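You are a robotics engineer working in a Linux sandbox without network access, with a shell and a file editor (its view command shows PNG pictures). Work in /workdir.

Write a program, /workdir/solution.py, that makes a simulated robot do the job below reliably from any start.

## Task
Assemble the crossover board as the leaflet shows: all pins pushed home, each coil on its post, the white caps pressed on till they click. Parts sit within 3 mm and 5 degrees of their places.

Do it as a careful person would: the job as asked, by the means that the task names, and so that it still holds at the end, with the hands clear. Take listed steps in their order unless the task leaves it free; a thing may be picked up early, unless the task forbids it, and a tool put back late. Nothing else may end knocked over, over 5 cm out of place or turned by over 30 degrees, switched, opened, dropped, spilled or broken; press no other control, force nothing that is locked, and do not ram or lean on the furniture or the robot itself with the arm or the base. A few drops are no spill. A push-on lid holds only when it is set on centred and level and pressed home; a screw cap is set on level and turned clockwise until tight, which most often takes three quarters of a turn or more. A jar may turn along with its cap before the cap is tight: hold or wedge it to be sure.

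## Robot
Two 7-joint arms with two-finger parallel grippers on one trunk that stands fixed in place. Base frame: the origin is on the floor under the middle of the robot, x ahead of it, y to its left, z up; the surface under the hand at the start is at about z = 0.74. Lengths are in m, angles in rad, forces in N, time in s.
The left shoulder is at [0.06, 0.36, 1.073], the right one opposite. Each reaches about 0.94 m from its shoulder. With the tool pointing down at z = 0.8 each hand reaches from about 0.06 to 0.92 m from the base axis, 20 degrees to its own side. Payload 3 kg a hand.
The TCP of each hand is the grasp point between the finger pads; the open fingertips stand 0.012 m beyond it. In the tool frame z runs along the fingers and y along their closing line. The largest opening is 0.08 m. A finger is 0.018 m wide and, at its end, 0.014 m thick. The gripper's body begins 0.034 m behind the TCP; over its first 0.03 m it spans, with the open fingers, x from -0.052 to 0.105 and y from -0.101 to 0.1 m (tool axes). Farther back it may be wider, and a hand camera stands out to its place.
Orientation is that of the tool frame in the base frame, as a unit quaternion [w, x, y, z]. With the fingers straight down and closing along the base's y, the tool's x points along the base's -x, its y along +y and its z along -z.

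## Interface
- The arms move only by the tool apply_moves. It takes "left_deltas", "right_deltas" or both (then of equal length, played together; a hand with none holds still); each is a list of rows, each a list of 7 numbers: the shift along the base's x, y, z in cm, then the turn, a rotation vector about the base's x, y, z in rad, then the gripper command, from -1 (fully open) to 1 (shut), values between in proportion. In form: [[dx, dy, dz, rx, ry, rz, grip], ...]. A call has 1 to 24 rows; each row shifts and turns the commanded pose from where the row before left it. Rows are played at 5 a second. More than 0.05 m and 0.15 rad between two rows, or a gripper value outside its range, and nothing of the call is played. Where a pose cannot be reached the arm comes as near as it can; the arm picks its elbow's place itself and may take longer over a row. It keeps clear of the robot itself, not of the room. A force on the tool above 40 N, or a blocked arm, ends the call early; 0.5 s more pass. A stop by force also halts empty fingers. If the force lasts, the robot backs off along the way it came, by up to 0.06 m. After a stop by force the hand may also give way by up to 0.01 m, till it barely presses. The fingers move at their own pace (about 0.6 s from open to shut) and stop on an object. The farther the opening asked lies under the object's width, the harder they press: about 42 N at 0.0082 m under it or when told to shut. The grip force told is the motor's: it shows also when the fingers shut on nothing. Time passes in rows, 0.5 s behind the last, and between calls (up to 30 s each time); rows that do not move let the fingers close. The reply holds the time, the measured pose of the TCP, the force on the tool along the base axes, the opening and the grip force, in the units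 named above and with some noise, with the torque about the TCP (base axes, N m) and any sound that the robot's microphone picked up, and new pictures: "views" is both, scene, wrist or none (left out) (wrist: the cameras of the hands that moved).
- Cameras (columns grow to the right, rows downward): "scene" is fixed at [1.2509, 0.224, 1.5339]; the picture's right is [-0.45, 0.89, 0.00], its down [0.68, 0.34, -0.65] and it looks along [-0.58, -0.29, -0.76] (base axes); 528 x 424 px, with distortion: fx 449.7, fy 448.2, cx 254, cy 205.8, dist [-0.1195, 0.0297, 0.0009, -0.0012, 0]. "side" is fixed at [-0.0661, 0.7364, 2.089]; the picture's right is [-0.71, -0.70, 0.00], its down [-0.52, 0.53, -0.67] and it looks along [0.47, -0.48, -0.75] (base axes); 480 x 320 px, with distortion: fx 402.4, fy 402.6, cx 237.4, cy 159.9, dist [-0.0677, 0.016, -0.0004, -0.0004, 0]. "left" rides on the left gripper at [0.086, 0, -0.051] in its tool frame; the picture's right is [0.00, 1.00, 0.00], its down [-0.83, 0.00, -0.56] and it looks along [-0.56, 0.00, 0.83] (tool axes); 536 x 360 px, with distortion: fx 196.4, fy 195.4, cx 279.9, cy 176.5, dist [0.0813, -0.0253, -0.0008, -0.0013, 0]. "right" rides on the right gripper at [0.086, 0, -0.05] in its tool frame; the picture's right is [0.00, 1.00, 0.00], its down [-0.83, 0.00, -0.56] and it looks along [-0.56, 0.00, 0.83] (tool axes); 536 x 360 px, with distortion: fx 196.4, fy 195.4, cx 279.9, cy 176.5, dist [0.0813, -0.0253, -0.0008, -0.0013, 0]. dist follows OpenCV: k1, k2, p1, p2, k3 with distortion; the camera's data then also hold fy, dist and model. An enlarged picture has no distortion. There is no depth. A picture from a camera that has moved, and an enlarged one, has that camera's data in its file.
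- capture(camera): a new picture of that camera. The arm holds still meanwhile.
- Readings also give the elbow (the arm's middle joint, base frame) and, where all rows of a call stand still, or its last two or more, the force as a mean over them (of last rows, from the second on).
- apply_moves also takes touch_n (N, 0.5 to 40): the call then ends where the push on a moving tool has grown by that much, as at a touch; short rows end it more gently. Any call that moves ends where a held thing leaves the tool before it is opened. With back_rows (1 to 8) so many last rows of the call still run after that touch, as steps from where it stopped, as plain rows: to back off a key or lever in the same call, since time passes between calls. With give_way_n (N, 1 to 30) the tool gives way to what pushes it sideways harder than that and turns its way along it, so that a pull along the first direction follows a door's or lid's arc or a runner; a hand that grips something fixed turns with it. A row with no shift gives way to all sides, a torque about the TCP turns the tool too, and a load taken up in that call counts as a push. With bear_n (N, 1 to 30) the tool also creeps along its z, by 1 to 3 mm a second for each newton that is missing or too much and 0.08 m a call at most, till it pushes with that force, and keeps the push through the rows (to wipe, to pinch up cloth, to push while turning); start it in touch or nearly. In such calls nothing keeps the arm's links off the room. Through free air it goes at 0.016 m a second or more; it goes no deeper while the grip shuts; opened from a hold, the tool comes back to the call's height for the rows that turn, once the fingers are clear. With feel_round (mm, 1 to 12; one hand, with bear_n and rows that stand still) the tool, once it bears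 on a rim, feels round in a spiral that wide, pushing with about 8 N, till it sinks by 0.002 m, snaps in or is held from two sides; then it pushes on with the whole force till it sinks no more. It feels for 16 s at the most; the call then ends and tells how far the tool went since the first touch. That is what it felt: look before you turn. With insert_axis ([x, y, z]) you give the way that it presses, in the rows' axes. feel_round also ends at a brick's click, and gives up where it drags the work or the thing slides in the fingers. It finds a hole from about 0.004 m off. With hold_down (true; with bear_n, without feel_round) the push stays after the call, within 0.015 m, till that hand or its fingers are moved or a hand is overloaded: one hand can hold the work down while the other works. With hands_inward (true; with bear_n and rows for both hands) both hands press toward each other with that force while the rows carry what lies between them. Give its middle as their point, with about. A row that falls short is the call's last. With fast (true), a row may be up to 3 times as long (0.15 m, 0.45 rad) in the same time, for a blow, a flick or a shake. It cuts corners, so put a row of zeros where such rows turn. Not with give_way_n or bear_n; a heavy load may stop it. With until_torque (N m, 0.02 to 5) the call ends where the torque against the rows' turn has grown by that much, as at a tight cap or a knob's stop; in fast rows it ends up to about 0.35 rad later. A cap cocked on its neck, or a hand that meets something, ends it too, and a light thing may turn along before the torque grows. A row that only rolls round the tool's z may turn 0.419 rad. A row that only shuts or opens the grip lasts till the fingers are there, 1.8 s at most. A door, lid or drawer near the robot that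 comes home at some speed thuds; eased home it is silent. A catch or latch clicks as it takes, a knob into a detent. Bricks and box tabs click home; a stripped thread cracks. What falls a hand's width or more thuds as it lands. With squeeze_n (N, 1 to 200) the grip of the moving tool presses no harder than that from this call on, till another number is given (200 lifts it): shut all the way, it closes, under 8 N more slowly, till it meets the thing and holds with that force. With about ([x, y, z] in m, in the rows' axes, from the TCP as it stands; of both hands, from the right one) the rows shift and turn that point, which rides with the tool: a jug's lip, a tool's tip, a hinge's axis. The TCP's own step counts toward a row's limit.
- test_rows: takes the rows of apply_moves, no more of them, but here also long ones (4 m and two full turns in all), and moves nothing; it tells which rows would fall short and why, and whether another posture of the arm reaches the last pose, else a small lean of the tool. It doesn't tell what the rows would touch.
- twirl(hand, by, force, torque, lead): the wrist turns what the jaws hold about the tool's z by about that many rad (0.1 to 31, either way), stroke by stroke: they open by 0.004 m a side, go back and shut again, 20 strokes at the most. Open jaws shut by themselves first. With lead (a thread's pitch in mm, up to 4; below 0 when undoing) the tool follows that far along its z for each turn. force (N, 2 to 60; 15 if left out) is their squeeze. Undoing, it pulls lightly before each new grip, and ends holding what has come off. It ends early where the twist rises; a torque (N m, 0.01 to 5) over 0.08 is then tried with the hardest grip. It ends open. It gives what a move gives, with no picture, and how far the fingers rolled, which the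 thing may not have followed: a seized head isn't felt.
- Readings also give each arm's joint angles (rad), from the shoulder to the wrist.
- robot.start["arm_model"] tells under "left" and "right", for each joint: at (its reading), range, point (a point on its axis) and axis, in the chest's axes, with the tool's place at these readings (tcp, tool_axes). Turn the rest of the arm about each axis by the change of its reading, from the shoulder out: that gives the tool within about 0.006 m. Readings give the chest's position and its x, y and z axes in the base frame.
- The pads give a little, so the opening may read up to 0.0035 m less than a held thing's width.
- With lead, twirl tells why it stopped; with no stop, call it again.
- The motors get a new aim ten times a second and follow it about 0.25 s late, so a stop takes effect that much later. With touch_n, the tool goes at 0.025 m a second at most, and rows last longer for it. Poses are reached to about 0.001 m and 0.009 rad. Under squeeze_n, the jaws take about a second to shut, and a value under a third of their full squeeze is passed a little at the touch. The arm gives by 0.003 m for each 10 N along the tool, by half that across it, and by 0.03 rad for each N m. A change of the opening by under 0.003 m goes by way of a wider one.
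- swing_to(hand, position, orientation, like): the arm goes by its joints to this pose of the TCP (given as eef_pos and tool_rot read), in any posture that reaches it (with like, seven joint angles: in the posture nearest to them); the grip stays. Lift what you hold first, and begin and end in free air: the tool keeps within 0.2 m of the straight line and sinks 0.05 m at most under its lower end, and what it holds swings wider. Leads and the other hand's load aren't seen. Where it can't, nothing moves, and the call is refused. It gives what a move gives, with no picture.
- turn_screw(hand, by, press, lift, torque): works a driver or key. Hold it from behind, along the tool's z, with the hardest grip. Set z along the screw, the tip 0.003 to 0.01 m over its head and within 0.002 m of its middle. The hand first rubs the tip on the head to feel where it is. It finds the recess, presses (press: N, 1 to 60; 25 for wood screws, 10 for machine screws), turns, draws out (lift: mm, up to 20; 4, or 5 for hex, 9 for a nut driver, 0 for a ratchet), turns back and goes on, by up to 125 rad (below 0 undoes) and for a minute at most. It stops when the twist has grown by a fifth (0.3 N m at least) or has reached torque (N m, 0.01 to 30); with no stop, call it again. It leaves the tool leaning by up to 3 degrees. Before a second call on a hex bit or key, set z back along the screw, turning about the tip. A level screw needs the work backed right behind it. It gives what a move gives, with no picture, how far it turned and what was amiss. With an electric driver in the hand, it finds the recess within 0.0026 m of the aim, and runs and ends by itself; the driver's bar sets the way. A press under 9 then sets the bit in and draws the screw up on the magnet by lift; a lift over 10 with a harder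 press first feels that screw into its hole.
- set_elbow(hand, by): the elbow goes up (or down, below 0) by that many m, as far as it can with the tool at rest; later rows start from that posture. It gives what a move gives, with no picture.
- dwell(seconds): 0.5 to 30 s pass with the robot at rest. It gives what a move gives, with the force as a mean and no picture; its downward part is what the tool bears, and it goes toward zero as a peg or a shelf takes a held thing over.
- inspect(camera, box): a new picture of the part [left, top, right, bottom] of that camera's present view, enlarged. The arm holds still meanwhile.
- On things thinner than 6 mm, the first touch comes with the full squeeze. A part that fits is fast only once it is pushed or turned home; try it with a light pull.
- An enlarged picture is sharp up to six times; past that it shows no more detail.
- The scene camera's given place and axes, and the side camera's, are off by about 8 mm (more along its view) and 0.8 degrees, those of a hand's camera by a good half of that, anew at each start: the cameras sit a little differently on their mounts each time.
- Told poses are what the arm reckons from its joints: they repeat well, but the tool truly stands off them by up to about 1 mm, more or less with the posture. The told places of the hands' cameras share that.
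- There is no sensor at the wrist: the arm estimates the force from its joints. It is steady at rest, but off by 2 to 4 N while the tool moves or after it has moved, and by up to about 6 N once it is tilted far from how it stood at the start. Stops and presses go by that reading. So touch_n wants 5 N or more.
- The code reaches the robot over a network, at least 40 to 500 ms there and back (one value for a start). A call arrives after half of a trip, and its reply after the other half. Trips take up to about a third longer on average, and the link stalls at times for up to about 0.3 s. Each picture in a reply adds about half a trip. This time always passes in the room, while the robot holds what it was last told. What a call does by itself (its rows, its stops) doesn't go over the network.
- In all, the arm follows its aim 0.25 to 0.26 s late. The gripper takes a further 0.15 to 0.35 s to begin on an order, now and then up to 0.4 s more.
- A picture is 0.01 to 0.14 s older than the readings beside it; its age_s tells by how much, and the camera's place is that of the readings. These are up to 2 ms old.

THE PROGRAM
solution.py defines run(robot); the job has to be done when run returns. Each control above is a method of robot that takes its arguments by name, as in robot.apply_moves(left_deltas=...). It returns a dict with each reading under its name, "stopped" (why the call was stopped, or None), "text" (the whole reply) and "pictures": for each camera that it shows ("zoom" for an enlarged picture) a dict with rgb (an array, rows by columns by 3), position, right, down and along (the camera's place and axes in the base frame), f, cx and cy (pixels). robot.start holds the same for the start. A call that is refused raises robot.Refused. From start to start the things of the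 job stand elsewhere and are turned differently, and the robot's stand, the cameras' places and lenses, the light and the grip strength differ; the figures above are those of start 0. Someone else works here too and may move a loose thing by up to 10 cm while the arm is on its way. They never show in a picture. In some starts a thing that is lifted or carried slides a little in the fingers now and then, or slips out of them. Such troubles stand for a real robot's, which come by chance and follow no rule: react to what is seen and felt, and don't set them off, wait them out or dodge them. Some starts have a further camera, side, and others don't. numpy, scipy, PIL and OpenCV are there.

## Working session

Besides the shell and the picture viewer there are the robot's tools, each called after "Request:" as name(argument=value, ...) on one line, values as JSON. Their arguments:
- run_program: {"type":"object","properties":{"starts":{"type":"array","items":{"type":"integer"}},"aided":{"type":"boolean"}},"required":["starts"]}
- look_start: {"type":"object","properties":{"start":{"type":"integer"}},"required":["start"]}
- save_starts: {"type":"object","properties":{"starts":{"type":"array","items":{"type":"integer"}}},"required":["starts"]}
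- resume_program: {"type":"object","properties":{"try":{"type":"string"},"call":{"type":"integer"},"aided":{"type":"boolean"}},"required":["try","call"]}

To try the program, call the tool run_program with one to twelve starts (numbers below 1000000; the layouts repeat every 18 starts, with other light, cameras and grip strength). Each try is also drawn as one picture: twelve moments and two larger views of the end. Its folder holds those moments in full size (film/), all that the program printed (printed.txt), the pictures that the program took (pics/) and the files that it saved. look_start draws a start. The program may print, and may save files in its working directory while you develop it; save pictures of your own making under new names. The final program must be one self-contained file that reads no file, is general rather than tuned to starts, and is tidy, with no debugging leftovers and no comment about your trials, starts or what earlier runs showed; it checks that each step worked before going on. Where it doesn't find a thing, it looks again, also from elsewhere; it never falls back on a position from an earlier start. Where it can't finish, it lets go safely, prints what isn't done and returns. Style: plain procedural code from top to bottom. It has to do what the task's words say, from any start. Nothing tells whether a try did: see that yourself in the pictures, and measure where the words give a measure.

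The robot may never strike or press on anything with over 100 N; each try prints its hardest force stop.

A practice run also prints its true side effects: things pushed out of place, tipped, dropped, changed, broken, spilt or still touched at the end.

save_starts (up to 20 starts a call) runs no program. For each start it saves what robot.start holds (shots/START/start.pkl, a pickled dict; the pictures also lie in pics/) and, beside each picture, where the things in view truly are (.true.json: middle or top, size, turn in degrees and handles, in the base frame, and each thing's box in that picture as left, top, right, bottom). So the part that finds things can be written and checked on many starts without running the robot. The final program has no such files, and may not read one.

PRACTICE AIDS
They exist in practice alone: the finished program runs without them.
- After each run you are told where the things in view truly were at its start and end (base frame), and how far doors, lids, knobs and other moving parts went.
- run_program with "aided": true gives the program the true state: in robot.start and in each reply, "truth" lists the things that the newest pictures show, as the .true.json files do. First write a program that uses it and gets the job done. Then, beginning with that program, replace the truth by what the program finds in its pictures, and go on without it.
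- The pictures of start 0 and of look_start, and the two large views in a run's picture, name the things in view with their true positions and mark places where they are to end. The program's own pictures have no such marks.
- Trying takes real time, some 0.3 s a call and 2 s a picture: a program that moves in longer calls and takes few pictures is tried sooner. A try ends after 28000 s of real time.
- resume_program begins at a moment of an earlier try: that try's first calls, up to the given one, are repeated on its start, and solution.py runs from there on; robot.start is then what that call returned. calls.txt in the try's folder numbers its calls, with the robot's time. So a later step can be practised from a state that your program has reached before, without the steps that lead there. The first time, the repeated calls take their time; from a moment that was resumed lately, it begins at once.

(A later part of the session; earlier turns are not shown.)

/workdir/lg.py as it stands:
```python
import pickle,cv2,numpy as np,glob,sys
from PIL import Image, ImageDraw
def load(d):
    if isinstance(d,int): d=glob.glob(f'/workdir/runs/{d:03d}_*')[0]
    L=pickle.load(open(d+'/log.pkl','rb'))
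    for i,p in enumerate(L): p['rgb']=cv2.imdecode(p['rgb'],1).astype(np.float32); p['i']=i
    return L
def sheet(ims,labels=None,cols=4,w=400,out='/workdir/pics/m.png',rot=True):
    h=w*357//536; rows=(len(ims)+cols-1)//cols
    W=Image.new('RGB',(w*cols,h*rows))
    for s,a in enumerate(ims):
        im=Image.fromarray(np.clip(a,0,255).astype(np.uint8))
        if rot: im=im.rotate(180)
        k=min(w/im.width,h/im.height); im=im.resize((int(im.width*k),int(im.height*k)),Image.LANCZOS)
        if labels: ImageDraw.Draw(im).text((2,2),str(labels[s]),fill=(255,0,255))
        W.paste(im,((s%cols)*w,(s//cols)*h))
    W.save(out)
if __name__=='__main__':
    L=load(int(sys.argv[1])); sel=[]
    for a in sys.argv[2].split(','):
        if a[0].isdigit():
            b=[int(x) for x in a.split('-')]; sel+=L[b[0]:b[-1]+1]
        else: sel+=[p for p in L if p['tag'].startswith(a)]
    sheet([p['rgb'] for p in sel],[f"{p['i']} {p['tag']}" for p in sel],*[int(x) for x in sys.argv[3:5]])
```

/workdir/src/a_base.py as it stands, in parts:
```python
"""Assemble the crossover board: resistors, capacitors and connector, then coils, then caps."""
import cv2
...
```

```bash
cd /workdir; grep -hE '\] cal' runs/008*/trace.txt -A1 | grep -v '^--' | grep -v '^   \.' | tr -s ' ' | cut -c1-170 | head -24; for s in 5 12; do echo start $s; grep -E '^\[' runs/008_start$s/trace.txt | grep -E '\] (pre|lift|hover|touch|felt|pressed|stuck) .*(resistor|capacitor|connector)' | cut -c1-110 | sed 's/ capacitor//;s/ resistor//;s/ connector//'; done; python3 - <<'EOF'
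from lg import *
ims=[];lab=[]
for s in (7,13,14):
    L=load(f'runs/008_start{s}'); ims+=[L[0]['rgb'],L[1]['rgb']]; lab+=[s,s]
L=load('runs/008_start10'); ims+=[p['rgb'] for p in L[-2:]]; lab+=[10,10]
sheet(ims,lab,4,400)
EOF
```

```text
[15] cal left [16, 16, 16, 16, 14, 12] [ 8.4000e-01 -5.9000e-01 5.6400e+00 -8.9300e+00 -3.2000e-01 1.1430e+01
 7.4540e+02 -4.1000e+00 7.5287e+02 -7.1900e+00] rms 0.21
[15] cal left [16, 16, 16, 16, 16, 14] [-5.9300e+00 -7.1000e-01 -4.2700e+00 -1.2000e+00 -1.0300e+00 5.4300e+00
 7.4535e+02 -3.5200e+00 7.5347e+02 4.8000e-01] rms 0.24
[97] cal right [16, 16, 16, 16, 15, 13] [-2.8800e+00 -1.1100e+00 2.0000e+00 -2.1200e+00 8.3500e+00 -3.3000e-01
 7.4444e+02 -4.8300e+00 7.5327e+02 3.8000e+00] rms 0.2
[15] cal left [16, 16, 16, 16, 14, 14] [ 3.01 1.98 -1.8 -2.71 14.51 -3.1 745.02 -3.25 752.85 6.39] rms 0.18
[100] cal right [16, 16, 16, 16, 15, 14] [-2.2500e+00 7.9000e-01 4.3000e-01 -8.3900e+00 6.7100e+00 6.8400e+00
 7.4427e+02 -4.2400e+00 7.5345e+02 -1.2800e+00] rms 0.16
[15] cal left [16, 16, 16, 16, 14, 13] [ -3.06 4.77 8.56 -5.03 -4.58 11.56 743.73 -5.69 752.74 -12.62] rms 0.28
[97] cal right [16, 16, 16, 16, 15, 12] [ -5.32 -0.94 1.36 -7.16 8.39 1.47 745.08 -3.14 753.37 4.79] rms 0.21
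[15] cal left [16, 16, 16, 16, 14, 11] [ 5.4800e+00 1.7000e+00 1.7000e+00 -7.8000e-01 1.5000e+00 3.4000e-01
 7.4386e+02 -5.1100e+00 7.5358e+02 -5.7600e+00] rms 0.18
[98] cal right [16, 16, 16, 16, 15, 12] [-1.4500e+00 -7.0000e-01 1.0700e+00 -8.9800e+00 1.3940e+01 -3.3800e+00
 7.4443e+02 -5.4900e+00 7.5290e+02 5.2200e+00] rms 0.45
[15] cal left [16, 16, 16, 16, 15, 13] [-1.7400e+00 3.2900e+00 -1.3000e+00 2.8200e+00 2.8800e+00 3.8000e+00
 7.4454e+02 -3.1000e+00 7.5328e+02 -3.8000e-01] rms 0.24
[99] cal right [16, 16, 16, 16, 14, 12] [ 6.0200e+00 1.0600e+00 5.9000e+00 -7.4400e+00 -3.0000e-02 4.5100e+00
 7.4455e+02 -5.2800e+00 7.5385e+02 -7.8500e+00] rms 0.17
[15] cal left [16, 16, 16, 16, 15] [ 1.35 2.86 -1.14 -6.66 11.27 -17.33 744.09 -3.25 752.94 15.24] rms 0.34
[95] cal right [16, 16, 16, 16, 14, 14] [ 0.99 1.11 4.95 -2.83 7.55 -4.08 744.09 -4.35 753.37 -5.82] rms 0.2
start 5
[105] pre white [ -0.4  -0.2 -10.9] -79.0 0 gap 0.0246
[108] lift white [  0.2  -0.3 -10.7] -79.0 0 gap 0.0102
[110] hover white [  0.   -0.3 -10.3] -89.0 0 gap 0.0102
[113] touch white  left 4.8 [-0.7  0.3 -0.6]
[114] felt white heard: snap left [-0.5 -0.2 -0.4] [-0.1  0.5 -0.2]
[121] pre green [ -0.5   0.4 -11. ] -79.0 0 gap 0.0253
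[124] lift green [ -0.5   0.4 -10.5] -79.0 0 gap 0.0102
[126] hover green [  0.6   0.  -10.5] -90.0 0 gap 0.0102
[129] touch green  left 5.1 [-0.3 -0.6 -0.9]
[130] felt green heard: snap left [-0.6 -0.8 -0.2] [-1.1 -0.3  0.3]
[136] pre yellow [ 0.3  0.3 -6.2] -79.0 0 gap 0.0293
[139] lift yellow [ 0.2  0.  -5.9] -79.0 0 gap 0.0146
[141] hover yellow [ 0.4  0.1 -5.8] -90.0 0 gap 0.0146
[144] touch yellow  left 3.5 [-0.3  1.5 -1.4]
[145] pressed yellow heard: snap dz -0.6 [-7.2 -2.8 12.7] None
[155] pre blue [-0.1  0.4 -5.2] -79.0 0 gap 0.0355
[158] lift blue [ 2.3  1.3 -7.8] -77.0 12 gap 0.0211
[160] hover blue [ 0.3  0.9 -8.7] -88.0 1 gap 0.0211
[166] touch blue  left 11.2 [-1.   0.7 -0.6]
[167] felt blue heard: snap left [-0.2 -2.3  4.1] [-0.8  0.9  0.1]
[168] stuck blue [ 0.6  0.6 -7.7] -90.0 1 gap 0.0211
[178] pre orange [ 3.  -0.5 -9.6] -77.0 0 gap 0.029
[181] lift orange [ 1.  -0.8 -9. ] -79.0 1 gap 0.0142
[183] hover orange [ 0.6 -1.  -9.3] -89.0 1 gap 0.0142
[189] touch orange  left 12.0 [0.6 1.7 0. ]
[190] felt orange  left [-0.7  0.7 12.1] [-0.8 -1.   7. ]
[191] stuck orange [ 0.7 -1.  -9.3] -90.0 1 gap 0.0142
[199] pre red [ 0.8  1.6 -4.7] -77.0 0 gap 0.0363
[202] lift red [ 0.8  1.2 -3.4] -79.0 9 gap 0.0214
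[204] hover red [-0.3  0.7 -3.4] -90.0 1 gap 0.0214
[210] touch red  left 10.9 [-0.4  1.3 -0.7]
[211] felt red  left [-0.6  1.1 11. ] [-1.2 -1.8  7.1]
[212] stuck red [ 0.5  0.5 -3.3] -90.0 0 gap 0.0214
start 12
[106] pre white [  0.1  -0.1 -11.1] -90.0 0 gap 0.0255
[109] lift white [ -0.9   0.  -10.6] -90.0 0 gap 0.0101
[111] hover white [ -0.2  -0.6 -10.1] -90.0 0 gap 0.0101
[114] touch white  left 4.4 [-0.4  0.6  0.9]
[115] felt white heard: snap left [ 0.1  0.1 -0.7] [-2.   1.1  1.6]
[121] pre green [  0.    0.2 -11. ] -90.0 0 gap 0.0252
[124] lift green [  0.2   0.5 -10.4] -90.0 1 gap 0.0101
[126] hover green [ 0.2 -0.2 -9.8] -90.0 1 gap 0.0101
[130] touch green  left 6.4 [ 0.6  1.  -1.3]
[131] felt green heard: snap left [0.2 0.2 1.9] [-1.6 -0.9  1.4]
[137] pre yellow [ 0.2 -0.2 -5.7] -90.0 0 gap 0.029
[140] lift yellow [ 0.   0.2 -5.6] -90.0 0 gap 0.0143
[142] hover yellow [-1.  -0.4 -5.3] -90.0 0 gap 0.0143
[145] touch yellow  left 3.8 [-0.8  0.1 -0.9]
[146] pressed yellow heard: snap dz -0.7 [-7.7 -1.3 14. ] None
[153] pre blue [ 0.3  0.1 -1.8] -90.0 0 gap 0.0353
[156] lift blue [ -0.5   0.4 -14.1] -90.0 1 gap 0.0213
[158] hover blue [ -0.1  -0.1 -14.3] -89.0 1 gap 0.0213
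[164] touch blue  left 12.3 [-0.2  3.1  2.2]
[165] felt blue  left [-0.2 -1.  12.5] [-1.6  2.5  2.2]
[166] stuck blue [ -0.6   0.2 -13.7] -90.0 1 gap 0.0213
[174] pre orange [ -0.1   0.2 -10.2] -90.0 0 gap 0.0287
[177] lift orange [ 0.1  0.9 -9.8] -90.0 0 gap 0.0143
[179] hover orange [-0.6  0.4 -9.8] -90.0 0 gap 0.0143
[185] touch orange  left 4.8 [-0.2 -0.7  0.4]
[186] felt orange heard: snap left [ 0.3 -0.3 -0.3] [-1.3 -0.9  2. ]
[195] pre red [ 0.2 -0.4 -3.2] -90.0 0 gap 0.0364
[198] lift red [ 0.2 -0.3 -3. ] -90.0 0 gap 0.0213
[200] hover red [ -0.5  -1.7 -26.8] -89.0 1 gap 0.0206
[204] touch red  left 23.5 [-1.9 -0.2  1.4]
[205] felt red  left [ 0.5 -0.9 23.9] [-1.   0.9 -0.1]
[206] stuck red [ -0.4  -0.3 -26.4] -90.0 1 gap 0.0206
```

View /workdir/pics/m.png

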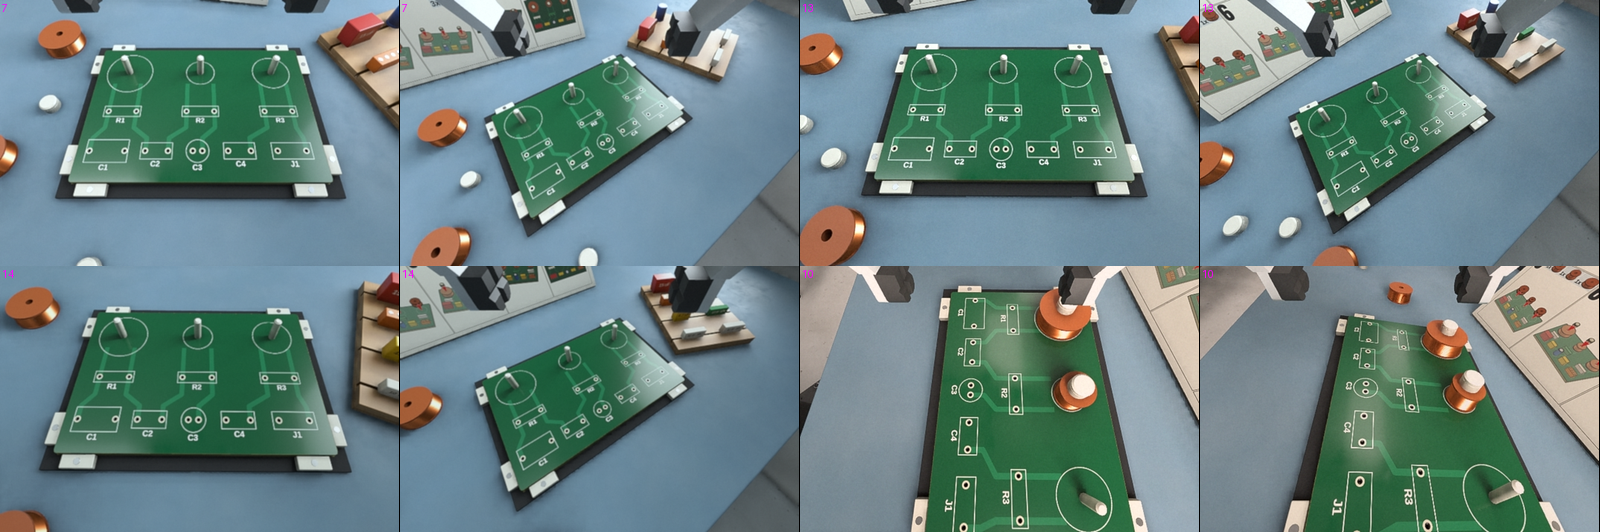

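```bash
cd /workdir && ls -la . src runs | head -80 && cat src/a_base.py
```

```text
.:
total 76
drwxr-xr-x  7 agent agent  4096 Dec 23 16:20 .
drwxr-xr-x 22 root  root   4096 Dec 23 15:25 ..
-rw-r--r--  1 agent agent   617 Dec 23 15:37 cal0.pkl
-rw-r--r--  1 agent agent  1238 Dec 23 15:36 dev.py
-rw-r--r--  1 agent agent  1195 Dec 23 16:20 lg.py
-rw-r--r--  1 agent agent   867 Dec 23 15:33 mont.py
drwxr-xr-x  2 agent agent  4096 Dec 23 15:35 pics
drwxr-xr-x 21 agent agent  4096 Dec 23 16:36 runs
drwxr-xr-x 20 agent agent  4096 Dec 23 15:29 shots
-rw-r--r--  1 agent agent 22478 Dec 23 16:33 solution.py
drwxr-xr-x  2 agent agent  4096 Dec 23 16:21 src
drwxr-xr-x  3 agent agent  4096 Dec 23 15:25 start0
-rw-r--r--  1 agent agent   511 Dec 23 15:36 t1.py
-rw-r--r--  1 agent agent  2446 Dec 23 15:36 t2.py

runs:
total 84
drwxr-xr-x 21 agent agent 4096 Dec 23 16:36 .
drwxr-xr-x  7 agent agent 4096 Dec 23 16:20 ..
drwxr-xr-x  3 agent agent 4096 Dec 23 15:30 002_start2
drwxr-xr-x  4 agent agent 4096 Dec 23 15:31 003_start0
drwxr-xr-x  4 agent agent 4096 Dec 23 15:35 004_start0
drwxr-xr-x  4 agent agent 4096 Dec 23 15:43 005_start0
drwxr-xr-x  4 agent agent 4096 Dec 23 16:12 006_start0
drwxr-xr-x  4 agent agent 4096 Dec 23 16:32 007_start1
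drwxr-xr-x  4 agent agent 4096 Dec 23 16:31 007_start2
drwxr-xr-x  4 agent agent 4096 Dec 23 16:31 007_start3
drwxr-xr-x  4 agent agent 4096 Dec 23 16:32 007_start4
drwxr-xr-x  4 agent agent 4096 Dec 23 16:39 008_start10
drwxr-xr-x  4 agent agent 4096 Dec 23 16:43 008_start11
drwxr-xr-x  4 agent agent 4096 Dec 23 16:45 008_start12
drwxr-xr-x  4 agent agent 4096 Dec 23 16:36 008_start13
drwxr-xr-x  4 agent agent 4096 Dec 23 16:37 008_start14
drwxr-xr-x  4 agent agent 4096 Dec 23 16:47 008_start5
drwxr-xr-x  4 agent agent 4096 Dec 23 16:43 008_start6
drwxr-xr-x  4 agent agent 4096 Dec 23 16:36 008_start7
drwxr-xr-x  4 agent agent 4096 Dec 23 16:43 008_start8
drwxr-xr-x  4 agent agent 4096 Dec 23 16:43 008_start9

src:
total 44
drwxr-xr-x 2 agent agent  4096 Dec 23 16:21 .
drwxr-xr-x 7 agent agent  4096 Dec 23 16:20 ..
-rw-r--r-- 1 agent agent 14631 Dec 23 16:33 a_base.py
-rw-r--r-- 1 agent agent  7645 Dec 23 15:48 b_aided.py
-rw-r--r-- 1 agent agent  6639 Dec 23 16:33 b_test.py
-rw-r--r-- 1 agent agent  1208 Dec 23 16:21 dbg.py
"""Assemble the crossover board: resistors, capacitors and connector, then coils, then caps."""
import cv2
import numpy as np
from scipy.optimize import least_squares
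from scipy.spatial.transform import Rotation

# ---------------------------------------------------------------- the robot (m, rad, N)

SHOULDER = {"left": np.array([0.06, 0.36, 1.073]), "right": np.array([0.06, -0.36, 1.073])}
SIDE = {"left": 1, "right": -1}
ARM = 0.708                                   # shoulder to wrist, a little short of stretched
DOWN = np.diag([-1.0, 1.0, -1.0])             # fingers down, closing along y, camera toward the robot
CAMERA_AT = np.array([0.0862, 0.0, -0.0508])  # the hand camera in the tool frame
CAMERA_AXES = np.array([[0.0, -0.8269, -0.5623], [1.0, 0.0, 0.0], [0.0, -0.5623, 0.8269]])
OPEN = 0.08
TABLE = 0.74
UP = np.array([0.0, 0.0, 1.0])

# ---------------------------------------------------------------- the board, as the leaflet shows it
# Board frame: origin in the middle of the top face, x toward the posts, y toward C1.

BOARD_RISE = 0.0137
SLOTS = {  # name: (x, y, pin pitch)
    "R1": (-0.0076, 0.0893, 0.0320), "R2": (-0.0076, -0.0008, 0.0320), "R3": (-0.0076, -0.0906, 0.0320),
    "C1": (-0.0535, 0.0971, 0.0373), "C2": (-0.0535, 0.0451, 0.0239), "C3": (-0.0535, 0.0021, 0.0100),
    "C4": (-0.0535, -0.0418, 0.0239), "J1": (-0.0535, -0.0967, 0.0299)}
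HOLES = np.array([[x, y + s * pitch / 2, 0.0] for x, y, pitch in SLOTS.values() for s in (-1, 1)])
POSTS = {"large coil": (0.0470, 0.0893), "small coil": (0.0470, -0.0008), "medium coil": (0.0470, -0.0906)}
POST_HEIGHT = 0.030
PIN = 0.007

state = {}


class Failed(Exception):
    """A step could not be done."""


# ---------------------------------------------------------------- geometry

def turn(axis, angle):
    return Rotation.from_euler(axis, angle).as_matrix()


def rotvec(matrix):
    return Rotation.from_matrix(matrix).as_rotvec()


def frame(position, axes=np.eye(3)):
    pose = np.eye(4)
    pose[:3, :3], pose[:3, 3] = axes, position
    return pose


def apply(pose, points):
    return np.asarray(points, float) @ pose[:3, :3].T + pose[:3, 3]


def nudge(step):
    """The pose for a shift step[:3] and a rotation vector step[3:]."""
    return frame(step[:3], Rotation.from_rotvec(step[3:6]).as_matrix())


def raised(pose, by):
    return frame(pose[:3, 3] + by * UP, pose[:3, :3])


def at_height(pose, z):
    return raised(pose, z - pose[2, 3])


def heading(pose):
    return np.arctan2(pose[1, 0], pose[0, 0])


def hand_axes(yaw, lean=0.0, roll=0.0):
    """Fingers down, the camera looking toward yaw; lean swings the fingertips that way, roll to its left."""
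    return turn("z", yaw) @ turn("y", -lean) @ turn("x", roll) @ DOWN


def bearing(hand, point):
    way = np.asarray(point)[:2] - SHOULDER[hand][:2]
    return np.arctan2(way[1], way[0])


def reaches(hand, pose, arm=ARM):
    axis = pose[:3, 2]
    way = pose[:3, 3] - 0.207 * axis - SHOULDER[hand]
    along = way @ axis
    return np.hypot(along, np.linalg.norm(way - along * axis) - 0.088) <= arm


# ---------------------------------------------------------------- moving

def note(reply):
    for hand in SIDE:
        if hand + "_eef_pos" in reply:
            w, x, y, z = reply[hand + "_tool_rot"]
            arm = state[hand]
            arm["pose"] = frame(reply[hand + "_eef_pos"], Rotation.from_quat([x, y, z, w]).as_matrix())
            arm["gap"] = reply[hand + "_finger_gap"]
            arm["force"] = np.array(reply[hand + "_contact_force"])
    return reply


def tool(hand):
    return state[hand]["pose"].copy()


def play(hand, rows, **options):
    """Play rows of (shift, rotation vector); returns the last reply, with all that was heard."""
    arm = state[hand]
    grip = float(np.clip(1 - 2 * arm["opening"] / OPEN, -1, 1))
    rows = [[*map(float, 100 * np.asarray(row[:3])), *map(float, row[3:]), grip] for row in rows]
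    heard = ""
    for first in range(0, len(rows), 24):
        reply = note(state["robot"].apply_moves(**{hand + "_deltas": rows[first:first + 24]}, **options))
        heard += " ".join(line for line in reply["text"].split("\n") if line.startswith("heard"))
        debug_reply(hand, reply)
        if reply["stopped"]:
            break
    return dict(reply, heard=heard)


def move(hand, *poses, step=0.035, rest=1, **options):
    """Go through the poses in straight lines."""
    arm = state[hand]
    if np.linalg.norm(rotvec(arm["aim"] @ arm["pose"][:3, :3].T)) > 0.02:
        arm["aim"] = arm["pose"][:3, :3]
    here, rows = frame(arm["pose"][:3, 3], arm["aim"]), []
    for pose in poses:
        shift, swing = pose[:3, 3] - here[:3, 3], rotvec(pose[:3, :3] @ here[:3, :3].T)
        count = int(max(np.linalg.norm(shift) / step, np.linalg.norm(swing) / 0.12)) + 1
        rows += [np.r_[shift, swing] / count] * count
        here = pose
    arm["aim"] = here[:3, :3]
    return play(hand, rows + [np.zeros(6)] * rest, **options)


def arrive(hand, *poses, within=0.0004, **options):
    """Go through the poses and trim the last one by the readings."""
    reply = move(hand, *poses, **options)
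    for _ in range(3):
        if reply["stopped"] or np.linalg.norm(tool(hand)[:3, 3] - poses[-1][:3, 3]) < within:
            break
        reply = shift(hand, 0.7 * (poses[-1][:3, 3] - tool(hand)[:3, 3]), 0.02)
    return not reply["stopped"] and np.linalg.norm(tool(hand)[:3, 3] - poses[-1][:3, 3]) < 0.003


def shift(hand, by, step, rest=0, **options):
    count = int(np.linalg.norm(by) / step) + 1
    return play(hand, [np.r_[by, 0, 0, 0] / count] * count + [np.zeros(6)] * rest, **options)


def set_fingers(hand, opening):
    state[hand]["opening"] = min(opening, OPEN)
    return play(hand, [np.zeros(6)] * 4)


def travel(hand, pose, clear, **options):
    """Rise to the height clear, cross over, and come down to the pose."""
    here = tool(hand)
    way = [at_height(here, clear)] if here[2, 3] < clear - 0.003 else []
    way += [at_height(pose, clear)] if pose[2, 3] < clear - 0.003 else []
    return arrive(hand, *way, pose, **options)


def park(hand):
    state[hand]["opening"] = OPEN
    travel(hand, frame([0.48, 0.38 * SIDE[hand], 0.98], DOWN), 0.90, within=0.01)


# ---------------------------------------------------------------- pictures

def camera_pose(picture):
    """The told pose of the camera, set right by the measured error of its mount."""
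    return picture["told"] @ nudge(state[picture["hand"]]["mount"])


def project(picture, points, camera=None):
    seen = apply(np.linalg.inv(camera_pose(picture) if camera is None else camera), points)
    return seen[..., :2] / np.maximum(seen[..., 2:], 1e-3) * picture["f"] + picture["centre"]


def cast(picture, pixels, z):
    """Where the rays through the pixels meet the height z."""
    camera = camera_pose(picture)
    flat = (np.asarray(pixels, float) - picture["centre"]) / picture["f"]
    rays = np.concatenate([flat, np.ones_like(flat[..., :1])], -1) @ camera[:3, :3].T
    return camera[:3, 3] + rays * (z - camera[2, 3]) / np.minimum(rays[..., 2:], -1e-3)


def look(hand, points, tag=""):
    """An enlarged picture from the hand camera that takes in the points."""
    lens = state["robot"].start["pictures"].get(hand) or state[hand]["lens"]
    height, width = lens["rgb"].shape[:2]
    camera = tool(hand) @ frame(CAMERA_AT, CAMERA_AXES) @ nudge(state[hand]["mount"])
    seen = apply(np.linalg.inv(camera), points)
    flat = np.clip(seen[:, :2] / np.maximum(seen[:, 2:], 0.01), -1.4, 1.4)
    r2 = (flat ** 2).sum(1, keepdims=True)
    pixels = flat * (1 + lens["dist"][0] * r2 + lens["dist"][1] * r2 ** 2) * lens["f"] + [lens["cx"], lens["cy"]]
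    size = np.array([width, height])
    half = size / 2 * np.clip((np.ptp(pixels, axis=0) / size).max(), 1 / 6, 0.95)
    middle = np.clip((pixels.min(0) + pixels.max(0)) / 2, half, size - half)
    box = [int(round(v)) for v in (*(middle - half), *(middle + half))]
    reply = state["robot"].inspect(camera=hand, box=box)
    zoom = reply["pictures"]["zoom"]
    axes = Rotation.from_matrix(np.array([zoom["right"], zoom["down"], zoom["along"]]).T).as_matrix()
    picture = {"hand": hand, "rgb": np.asarray(zoom["rgb"], np.float32), "told": frame(zoom["position"], axes),
               "f": zoom["f"], "centre": np.array([zoom["cx"], zoom["cy"]]), "tool": tool(hand), "gap": state[hand]["gap"]}
    debug_picture(picture, reply, tag)
    return picture


def around(point, half, up=0.0):
    """The corners of a box that stands on the point."""
    hx, hy = np.broadcast_to(half, 2)
    return np.asarray(point) + np.array([[x, y, z] for x in (-hx, hx) for y in (-hy, hy) for z in (0, up)])


def viewpoint(hand, target, axes, distance, off=0.15):
    """A pose within reach that has the target in the camera's view, off rad to the side away from the fingers."""
    ray = axes @ CAMERA_AXES @ np.array([0.0, -np.sin(off), np.cos(off)])
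    pose = frame(np.asarray(target) - distance * ray - axes @ CAMERA_AT, axes)
    while not reaches(hand, pose, ARM - 0.005):
        pose[:3, 3] -= 0.004 * turn("z", bearing(hand, pose[:3, 3]))[:, 0]
    return pose


def sample(image, pixels):
    pixels = pixels.astype(np.float32)
    return cv2.remap(image, pixels[..., 0], pixels[..., 1], cv2.INTER_LINEAR)


def plan_view(picture, image, centre, half, cell):
    """The image laid flat on the level plane through centre; also the place of each of its cells."""
    hx, hy = np.round(np.broadcast_to(half, 2) / cell)
    x, y = np.meshgrid(np.arange(-hx, hx + 1) * cell, np.arange(-hy, hy + 1) * cell, indexing="ij")
    places = np.asarray(centre) + np.stack([x, y, np.zeros_like(x)], -1)
    return sample(image, project(picture, places)), places


# ---------------------------------------------------------------- the board and the cameras' mounts

def hole_scores(picture, centre, half, cell):
    """How much each place near centre looks like a dark hole in a light pad."""
    n = int(round(0.0042 / cell))
    r = np.hypot(*np.meshgrid(np.arange(-n, n + 1), np.arange(-n, n + 1))) * cell
    pad = cv2.GaussianBlur(np.select([r < 0.0018, r < 0.0034], [-1.0, 1.0]).astype(np.float32), (0, 0), 0.0003 / cell)
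    flat, places = plan_view(picture, picture["rgb"][..., 0], centre, np.asarray(half) + n * cell, cell)
    scores = cv2.matchTemplate(flat, pad, cv2.TM_CCOEFF_NORMED)
    scores[cv2.matchTemplate(flat, pad, cv2.TM_CCOEFF) < 6 * np.abs(pad).sum()] = 0
    return scores, places[n:-n, n:-n]


def find_hole(picture, near, radius):
    """The pixel of the hole within radius of near, or None."""
    cell = 0.0002
    scores, places = hole_scores(picture, near, radius, cell)
    i, j = np.unravel_index(scores.argmax(), scores.shape)
    if scores[i, j] < 0.6 or not (0 < i < scores.shape[0] - 1 and 0 < j < scores.shape[1] - 1):
        return None
    peak = [(a - c) / (2 * (a + c - 2 * b) - 1e-9) for a, b, c in (scores[i - 1:i + 2, j], scores[i, j - 1:j + 2])]
    return project(picture, places[i, j] + cell * np.array([*peak, 0.0]))


def match_board(picture, centre, half, yaws):
    """The board pose that puts the most holes of the pattern on holes in the picture, or None."""
    cell = 0.0007
    scores, places = hole_scores(picture, centre, half, cell)
    scores = cv2.GaussianBlur(cv2.dilate(np.clip((scores - 0.45) / 0.25, 0, 1), np.ones((7, 7))), (0, 0), 1.5)
    middle, best = HOLES.mean(0), (0.0, None)
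    for yaw in yaws:
        votes = sum(cv2.warpAffine(scores, np.float32([[1, 0, -dy], [0, 1, -dx]]), scores.shape[::-1])
                    for dx, dy, _ in (HOLES - middle) @ turn("z", yaw).T / cell)
        if votes.max() > best[0]:
            place = places[np.unravel_index(votes.argmax(), votes.shape)]
            best = (votes.max(), frame(place, turn("z", yaw)) @ frame(-middle))
    return best[1] if best[0] > 8.5 else None


def find_board(hand):
    for x, y, yaw in [(0.73, 0.0, 0.0), (0.70, 0.0, -0.6 * SIDE[hand]), (0.62, 0.12, 0.0), (0.62, -0.12, 0.0),
                      (0.82, 0.10, 0.3), (0.82, -0.10, -0.3)]:
        centre = np.array([x, y, TABLE + BOARD_RISE])
        travel(hand, viewpoint(hand, centre, hand_axes(yaw), 0.27), 0.86, within=0.01)
        picture = look(hand, around(centre, (0.10, 0.17)), "findboard")
        board = match_board(picture, centre, (0.15, 0.22), np.radians(np.arange(-40, 41)))
        if board is not None:
            return board
    raise Failed("the board was not found")


def calibrate(hand, board):
    """Look at the holes from several sides; solve for the camera's mount and the board's pose together."""
    arm, views = state[hand], []
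    centre = apply(board, HOLES.mean(0))
    for yaw, lean, roll in [(-30, -12, 0), (0, 15, 15), (0, 0, -20), (45, -12, 0), (90, -12, 0), (90, 12, -10)]:
        yaw, lean, roll = np.radians([-yaw * SIDE[hand], lean, -roll * SIDE[hand]])
        pose = viewpoint(hand, centre, hand_axes(heading(board) + yaw, lean, roll), 0.20)
        travel(hand, at_height(pose, max(pose[2, 3], TABLE + 0.12)), 0.86, within=0.01, rest=1)
        picture = look(hand, np.vstack([around(hole, 0.012) for hole in apply(board, HOLES)]), "cal")
        rough = match_board(picture, centre, (0.07, 0.14), heading(board) + np.radians(np.arange(-3, 3.1, 0.5)))
        if rough is not None:
            views.append((picture, rough))
    for radius in (0.004, 0.002):
        found = []
        for picture, rough in views:
            holes = apply(rough if radius > 0.003 else board, HOLES)
            pixels = [find_hole(picture, hole, radius) for hole in holes]
            which = [k for k, pixel in enumerate(pixels) if pixel is not None]
            if len(which) >= 6:
                found.append((picture, HOLES[which], np.array([pixels[k] for k in which])))
        if len(found) < 4:
            raise Failed(f"the {hand} camera did not see enough of the board's holes")

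        def misses(x):
            pose = frame(x[6:9], turn("z", x[9]))
            return np.concatenate([(project(p, apply(pose, holes), p["told"] @ nudge(x)) - pixels).ravel()
                                   for p, holes, pixels in found])
        fit = least_squares(misses, np.r_[arm["mount"], board[:3, 3], heading(board)], loss="soft_l1", f_scale=0.5, x_scale=0.001)
        arm["mount"], board = fit.x[:6], frame(fit.x[6:9], turn("z", fit.x[9]))
    debug("cal", hand, [len(f[1]) for f in found], np.round(fit.x * 1000, 2), "rms", fit.fun.std().round(2))
    if np.median(np.abs(fit.fun)) > 1.0:
        raise Failed(f"the {hand} camera's views of the board do not agree")
    arm["board"] = board
    return board
```

```bash
cd /workdir && cat src/dbg.py && cat src/b_test.py && cat lg.py
```

```text
import pickle as _pickle, time as _time
_T0=_time.time()
_LOG = []
_LINES = []
def debug(*a):
    _LINES.append(f"[{state.get('calls',0)}] " + " ".join(str(x) for x in a))
def debug_reply(hand, reply):
    state["calls"] = state.get("calls", 0) + 1
    extra = [l for l in reply["text"].split("\n") if not l.startswith(("left_", "right_", "chest", "time", "left joints", "right joints"))]
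    _LINES.append(f"   . {state['calls']} t={reply['time']} w={_time.time()-_T0:.0f} {hand[0]} {reply[hand+'_eef_pos']} F={reply[hand+'_contact_force']} gap={reply[hand+'_finger_gap']} {' | '.join(extra)[:330]}")
def debug_picture(picture, reply, tag):
    state["calls"] = state.get("calls", 0) + 1
    p = dict(picture); p["rgb"] = cv2.imencode(".png", picture["rgb"].astype(np.uint8))[1]
    p.update(tag=tag, truth=reply.get("truth"), mount=state[p["hand"]]["mount"].copy(), call=state["calls"], board=state[p["hand"]].get("board"))
    _LOG.append(p)
    picture["truth"] = reply.get("truth")
    _LINES.append(f"   . {state['calls']} w={_time.time()-_T0:.0f} picture {len(_LOG)-1} {tag}")
def debug_save():
    _pickle.dump(_LOG, open("log.pkl", "wb"))
    open("trace.txt", "w").write("\n".join(_LINES) + "\n")

KINDS = {"white resistor": (0.040, 0.011, 0.016), "green resistor": (0.040, 0.011, 0.016), "yellow capacitor": (0.031, 0.015, 0.025),
         "red capacitor": (0.042, 0.022, 0.032), "blue capacitor": (0.022, 0.022, 0.034), "orange connector": (0.040, 0.015, 0.018),
         "large coil": (0.056, 0.056, 0.022), "medium coil": (0.045, 0.045, 0.022), "small coil": (0.034, 0.034, 0.022), "coil cap": (0.02, 0.02, 0.013)}
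STEPS = [("R1", "white resistor"), ("R2", "green resistor"), ("R3", "white resistor"), ("C2", "yellow capacitor"), ("C4", "yellow capacitor"),
         ("J1", "orange connector"), ("C3", "blue capacitor"), ("C1", "red capacitor")]
CLEAR = 0.825

def things(p, name):
    t = p["truth"]
    t = t["things"] if isinstance(t, dict) else t
    return [x for x in t or [] if x["name"] == name]

def truth_pose(t):
    return frame([*t["centre"][:2], t["foot_top_z"][1] - KINDS[t["name"]][2]], turn("z", np.radians(t["yaw"] + 180)))

def overview(hand):
    c = np.array([0.73, 0.27 * SIDE[hand], TABLE])
    state[hand]["opening"] = OPEN
    travel(hand, viewpoint(hand, c, hand_axes(0, -0.2), 0.32), 0.9, within=0.01)
    return look(hand, around(c, 0.2), "overview")

def show(hand, name, tag):
    p = look(hand, apply(tool(hand), around([0, 0, -0.018], (max(KINDS[name][0] / 2, 0.02) + 0.002, 0.02), 0.043)), tag + " " + name)
    ts = things(p, name)
    if ts:
        t = min(ts, key=lambda t: np.linalg.norm(t["centre"] - tool(hand)[:3, 3]))
        debug(tag, name, np.round((t["centre"] - tool(hand)[:3, 3]) * 1000, 1), t["yaw"], t["tilt"], "gap", state[hand]["gap"])
    else:
        debug(tag, name, "not seen", state[hand]["gap"])

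def grasp(hand, name, part, yaw, lean):
    for roll in np.radians(np.arange(0, 20)):
        g = frame(part[:3, 3] + UP * (0.015 + 0.009 * np.sin(lean) + 0.012 * np.sin(roll)), hand_axes(yaw, lean, -roll))
        if reaches(hand, g): break
    debug("grasp", name, "lean", np.degrees(lean).round(), "roll", np.degrees(roll).round())
    state[hand]["opening"] = KINDS[name][1] + 0.014
    above = frame(g[:3, 3] - 0.045 * g[:3, 2], g[:3, :3])
    travel(hand, above, CLEAR, within=0.003)
    p = look(hand, around(part[:3, 3], KINDS[name][0] / 2 + 0.012, KINDS[name][2]), "near " + name)
    t = min(things(p, name), key=lambda t: np.linalg.norm(t["centre"] - part[:3, 3]))
    d = truth_pose(t)[:3, 3] - part[:3, 3]
    if np.linalg.norm(d) > 0.004:
        debug("MOVED", name, d)
        return grasp(hand, name, truth_pose(t), yaw if "coil" in name else heading(truth_pose(t)), lean)
    arrive(hand, g, step=0.015, within=0.0007)
    show(hand, name, "pre")
    set_fingers(hand, 0)
    held = np.linalg.inv(frame(tool(hand)[:3, 3], hand_axes(yaw, lean))) @ frame(part[:3, 3], turn("z", yaw))
    held[1, 3] = 0
    move(hand, frame(g[:3, 3] - 0.012 * g[:3, 2], g[:3, :3]), above, step=0.01)
    show(hand, name, "lift")
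    return held

def press(hand, name, goal, depth):
    arrive(hand, raised(goal, depth + 0.003), step=0.015, within=0.0007)
    r = move(hand, raised(goal, -0.004), step=0.003, touch_n=6, rest=0)
    left = tool(hand)[2, 3] - goal[2, 3]
    debug("touch", name, r["heard"], "left", round(left * 1000, 1), state[hand]["force"])
    if left > depth - 0.003:
        r = play(hand, [np.zeros(6)] * 3, bear_n=12, feel_round=4, insert_axis=[0, 0, -1])
        left = tool(hand)[2, 3] - goal[2, 3]
        debug("felt", name, r["heard"], "left", np.round((tool(hand) - goal)[:3, 3] * 1000, 1), state[hand]["force"])
        if left > depth - 0.003:
            show(hand, name, "stuck")
            raise Failed("stuck")
    if "snap" not in r["heard"] and (left > 0.001 or not name.endswith("coil")):
        r = shift(hand, -UP * (left + 0.009), 0.002, touch_n=20 if not name.endswith("coil") else 10)
        debug("pressed", name, r["heard"], "dz", round((tool(hand)[2, 3] - goal[2, 3]) * 1000, 1), state[hand]["force"], r["stopped"])
        if not r["stopped"]: shift(hand, UP * max(0, tool(hand)[2, 3] - (goal[2, 3] - 0.009)), 0.01)
    set_fingers(hand, KINDS[name][1] + 0.010)
    move(hand, at_height(goal, CLEAR), step=0.02, rest=0)

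def lean_for(hand, places):
    for lean in np.radians(np.arange(0, 20)):
        if all(reaches(hand, frame(p + 0.016 * UP, hand_axes(yaw, lean))) for p, yaw in places): break
    return lean

def carry(hand, name, part, place, yaw, depth):
    yaw0 = bearing(hand, part[:3, 3]) if "coil" in name else heading(part)
    lean = lean_for(hand, [(part[:3, 3], yaw0), (place, yaw)]) if "coil" in name else 0
    held = grasp(hand, name, part, yaw0, lean)
    goal = frame(place, turn("z", yaw)) @ np.linalg.inv(held)
    travel(hand, at_height(goal, CLEAR), CLEAR, within=0.003)
    show(hand, name, "hover")
    if state[hand]["gap"] < 0.005:
        debug("LOST", name); p = overview(hand); look(hand, around([0.73, 0.1 * SIDE[hand], TABLE], 0.3), "lost"); debug([(t["name"], t["centre"], t["yaw"], t["tilt"]) for t in things(p, name)]); return False
    look(hand, around(place, 0.033, 0.012 if name == "coil cap" else 0), "target " + name)
    try:
        press(hand, name, goal, depth)
    except Failed:
        debug("STUCK", name)
        move(hand, at_height(goal, CLEAR)); show(hand, name, "again")
        travel(hand, frame([0.59, 0.3 * SIDE[hand] + 0.14 * SIDE[hand], 0.775], goal[:3, :3]), CLEAR, within=0.01); set_fingers(hand, OPEN)
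        return False
    return True

def job():
    park("right")
    board = calibrate("left", find_board("left"))
    p = overview("left")
    for post in ("small coil", "large coil"):
        for name in (post, "coil cap"):
            t = [t for t in things(p, name)][0 if name == post else int(post == "large coil")]
            place = apply(board, [*POSTS[post], 0 if name == post else 0.022])
            if not carry("left", name, truth_pose(t), place, -0.8 if post == "large coil" else bearing("left", place), 0.030 if name == post else 0.008): break
    park("left")
    board = calibrate("right", board)
    p = overview("right")
    for slot, name in [("R3", "white resistor"), ("R2", "green resistor"), ("C4", "yellow capacitor"), ("C3", "blue capacitor"), ("J1", "orange connector"), ("C1", "red capacitor")]:
        carry("right", name, truth_pose(things(p, name)[0]), apply(board, [*SLOTS[slot][:2], 0]), np.pi / 2, PIN)

def run(robot):
    state.clear()
    state.update(robot=robot, left={}, right={})
    note(robot.start)
    for hand in SIDE:
        state[hand].update(aim=tool(hand)[:3, :3], opening=OPEN, mount=np.zeros(6))
    try:
        job()
    except Failed as e:
        debug('FAILED', e)
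    finally:
        debug_save()
import pickle,cv2,numpy as np,glob,sys
from PIL import Image, ImageDraw
def load(d):
    if isinstance(d,int): d=glob.glob(f'/workdir/runs/{d:03d}_*')[0]
    L=pickle.load(open(d+'/log.pkl','rb'))
    for i,p in enumerate(L): p['rgb']=cv2.imdecode(p['rgb'],1).astype(np.float32); p['i']=i
    return L
def sheet(ims,labels=None,cols=4,w=400,out='/workdir/pics/m.png',rot=True):
    h=w*357//536; rows=(len(ims)+cols-1)//cols
    W=Image.new('RGB',(w*cols,h*rows))
    for s,a in enumerate(ims):
        im=Image.fromarray(np.clip(a,0,255).astype(np.uint8))
        if rot: im=im.rotate(180)
        k=min(w/im.width,h/im.height); im=im.resize((int(im.width*k),int(im.height*k)),Image.LANCZOS)
        if labels: ImageDraw.Draw(im).text((2,2),str(labels[s]),fill=(255,0,255))
        W.paste(im,((s%cols)*w,(s//cols)*h))
    W.save(out)
if __name__=='__main__':
    L=load(int(sys.argv[1])); sel=[]
    for a in sys.argv[2].split(','):
        if a[0].isdigit():
            b=[int(x) for x in a.split('-')]; sel+=L[b[0]:b[-1]+1]
        else: sel+=[p for p in L if p['tag'].startswith(a)]
    sheet([p['rgb'] for p in sel],[f"{p['i']} {p['tag']}" for p in sel],*[int(x) for x in sys.argv[3:5]])
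```

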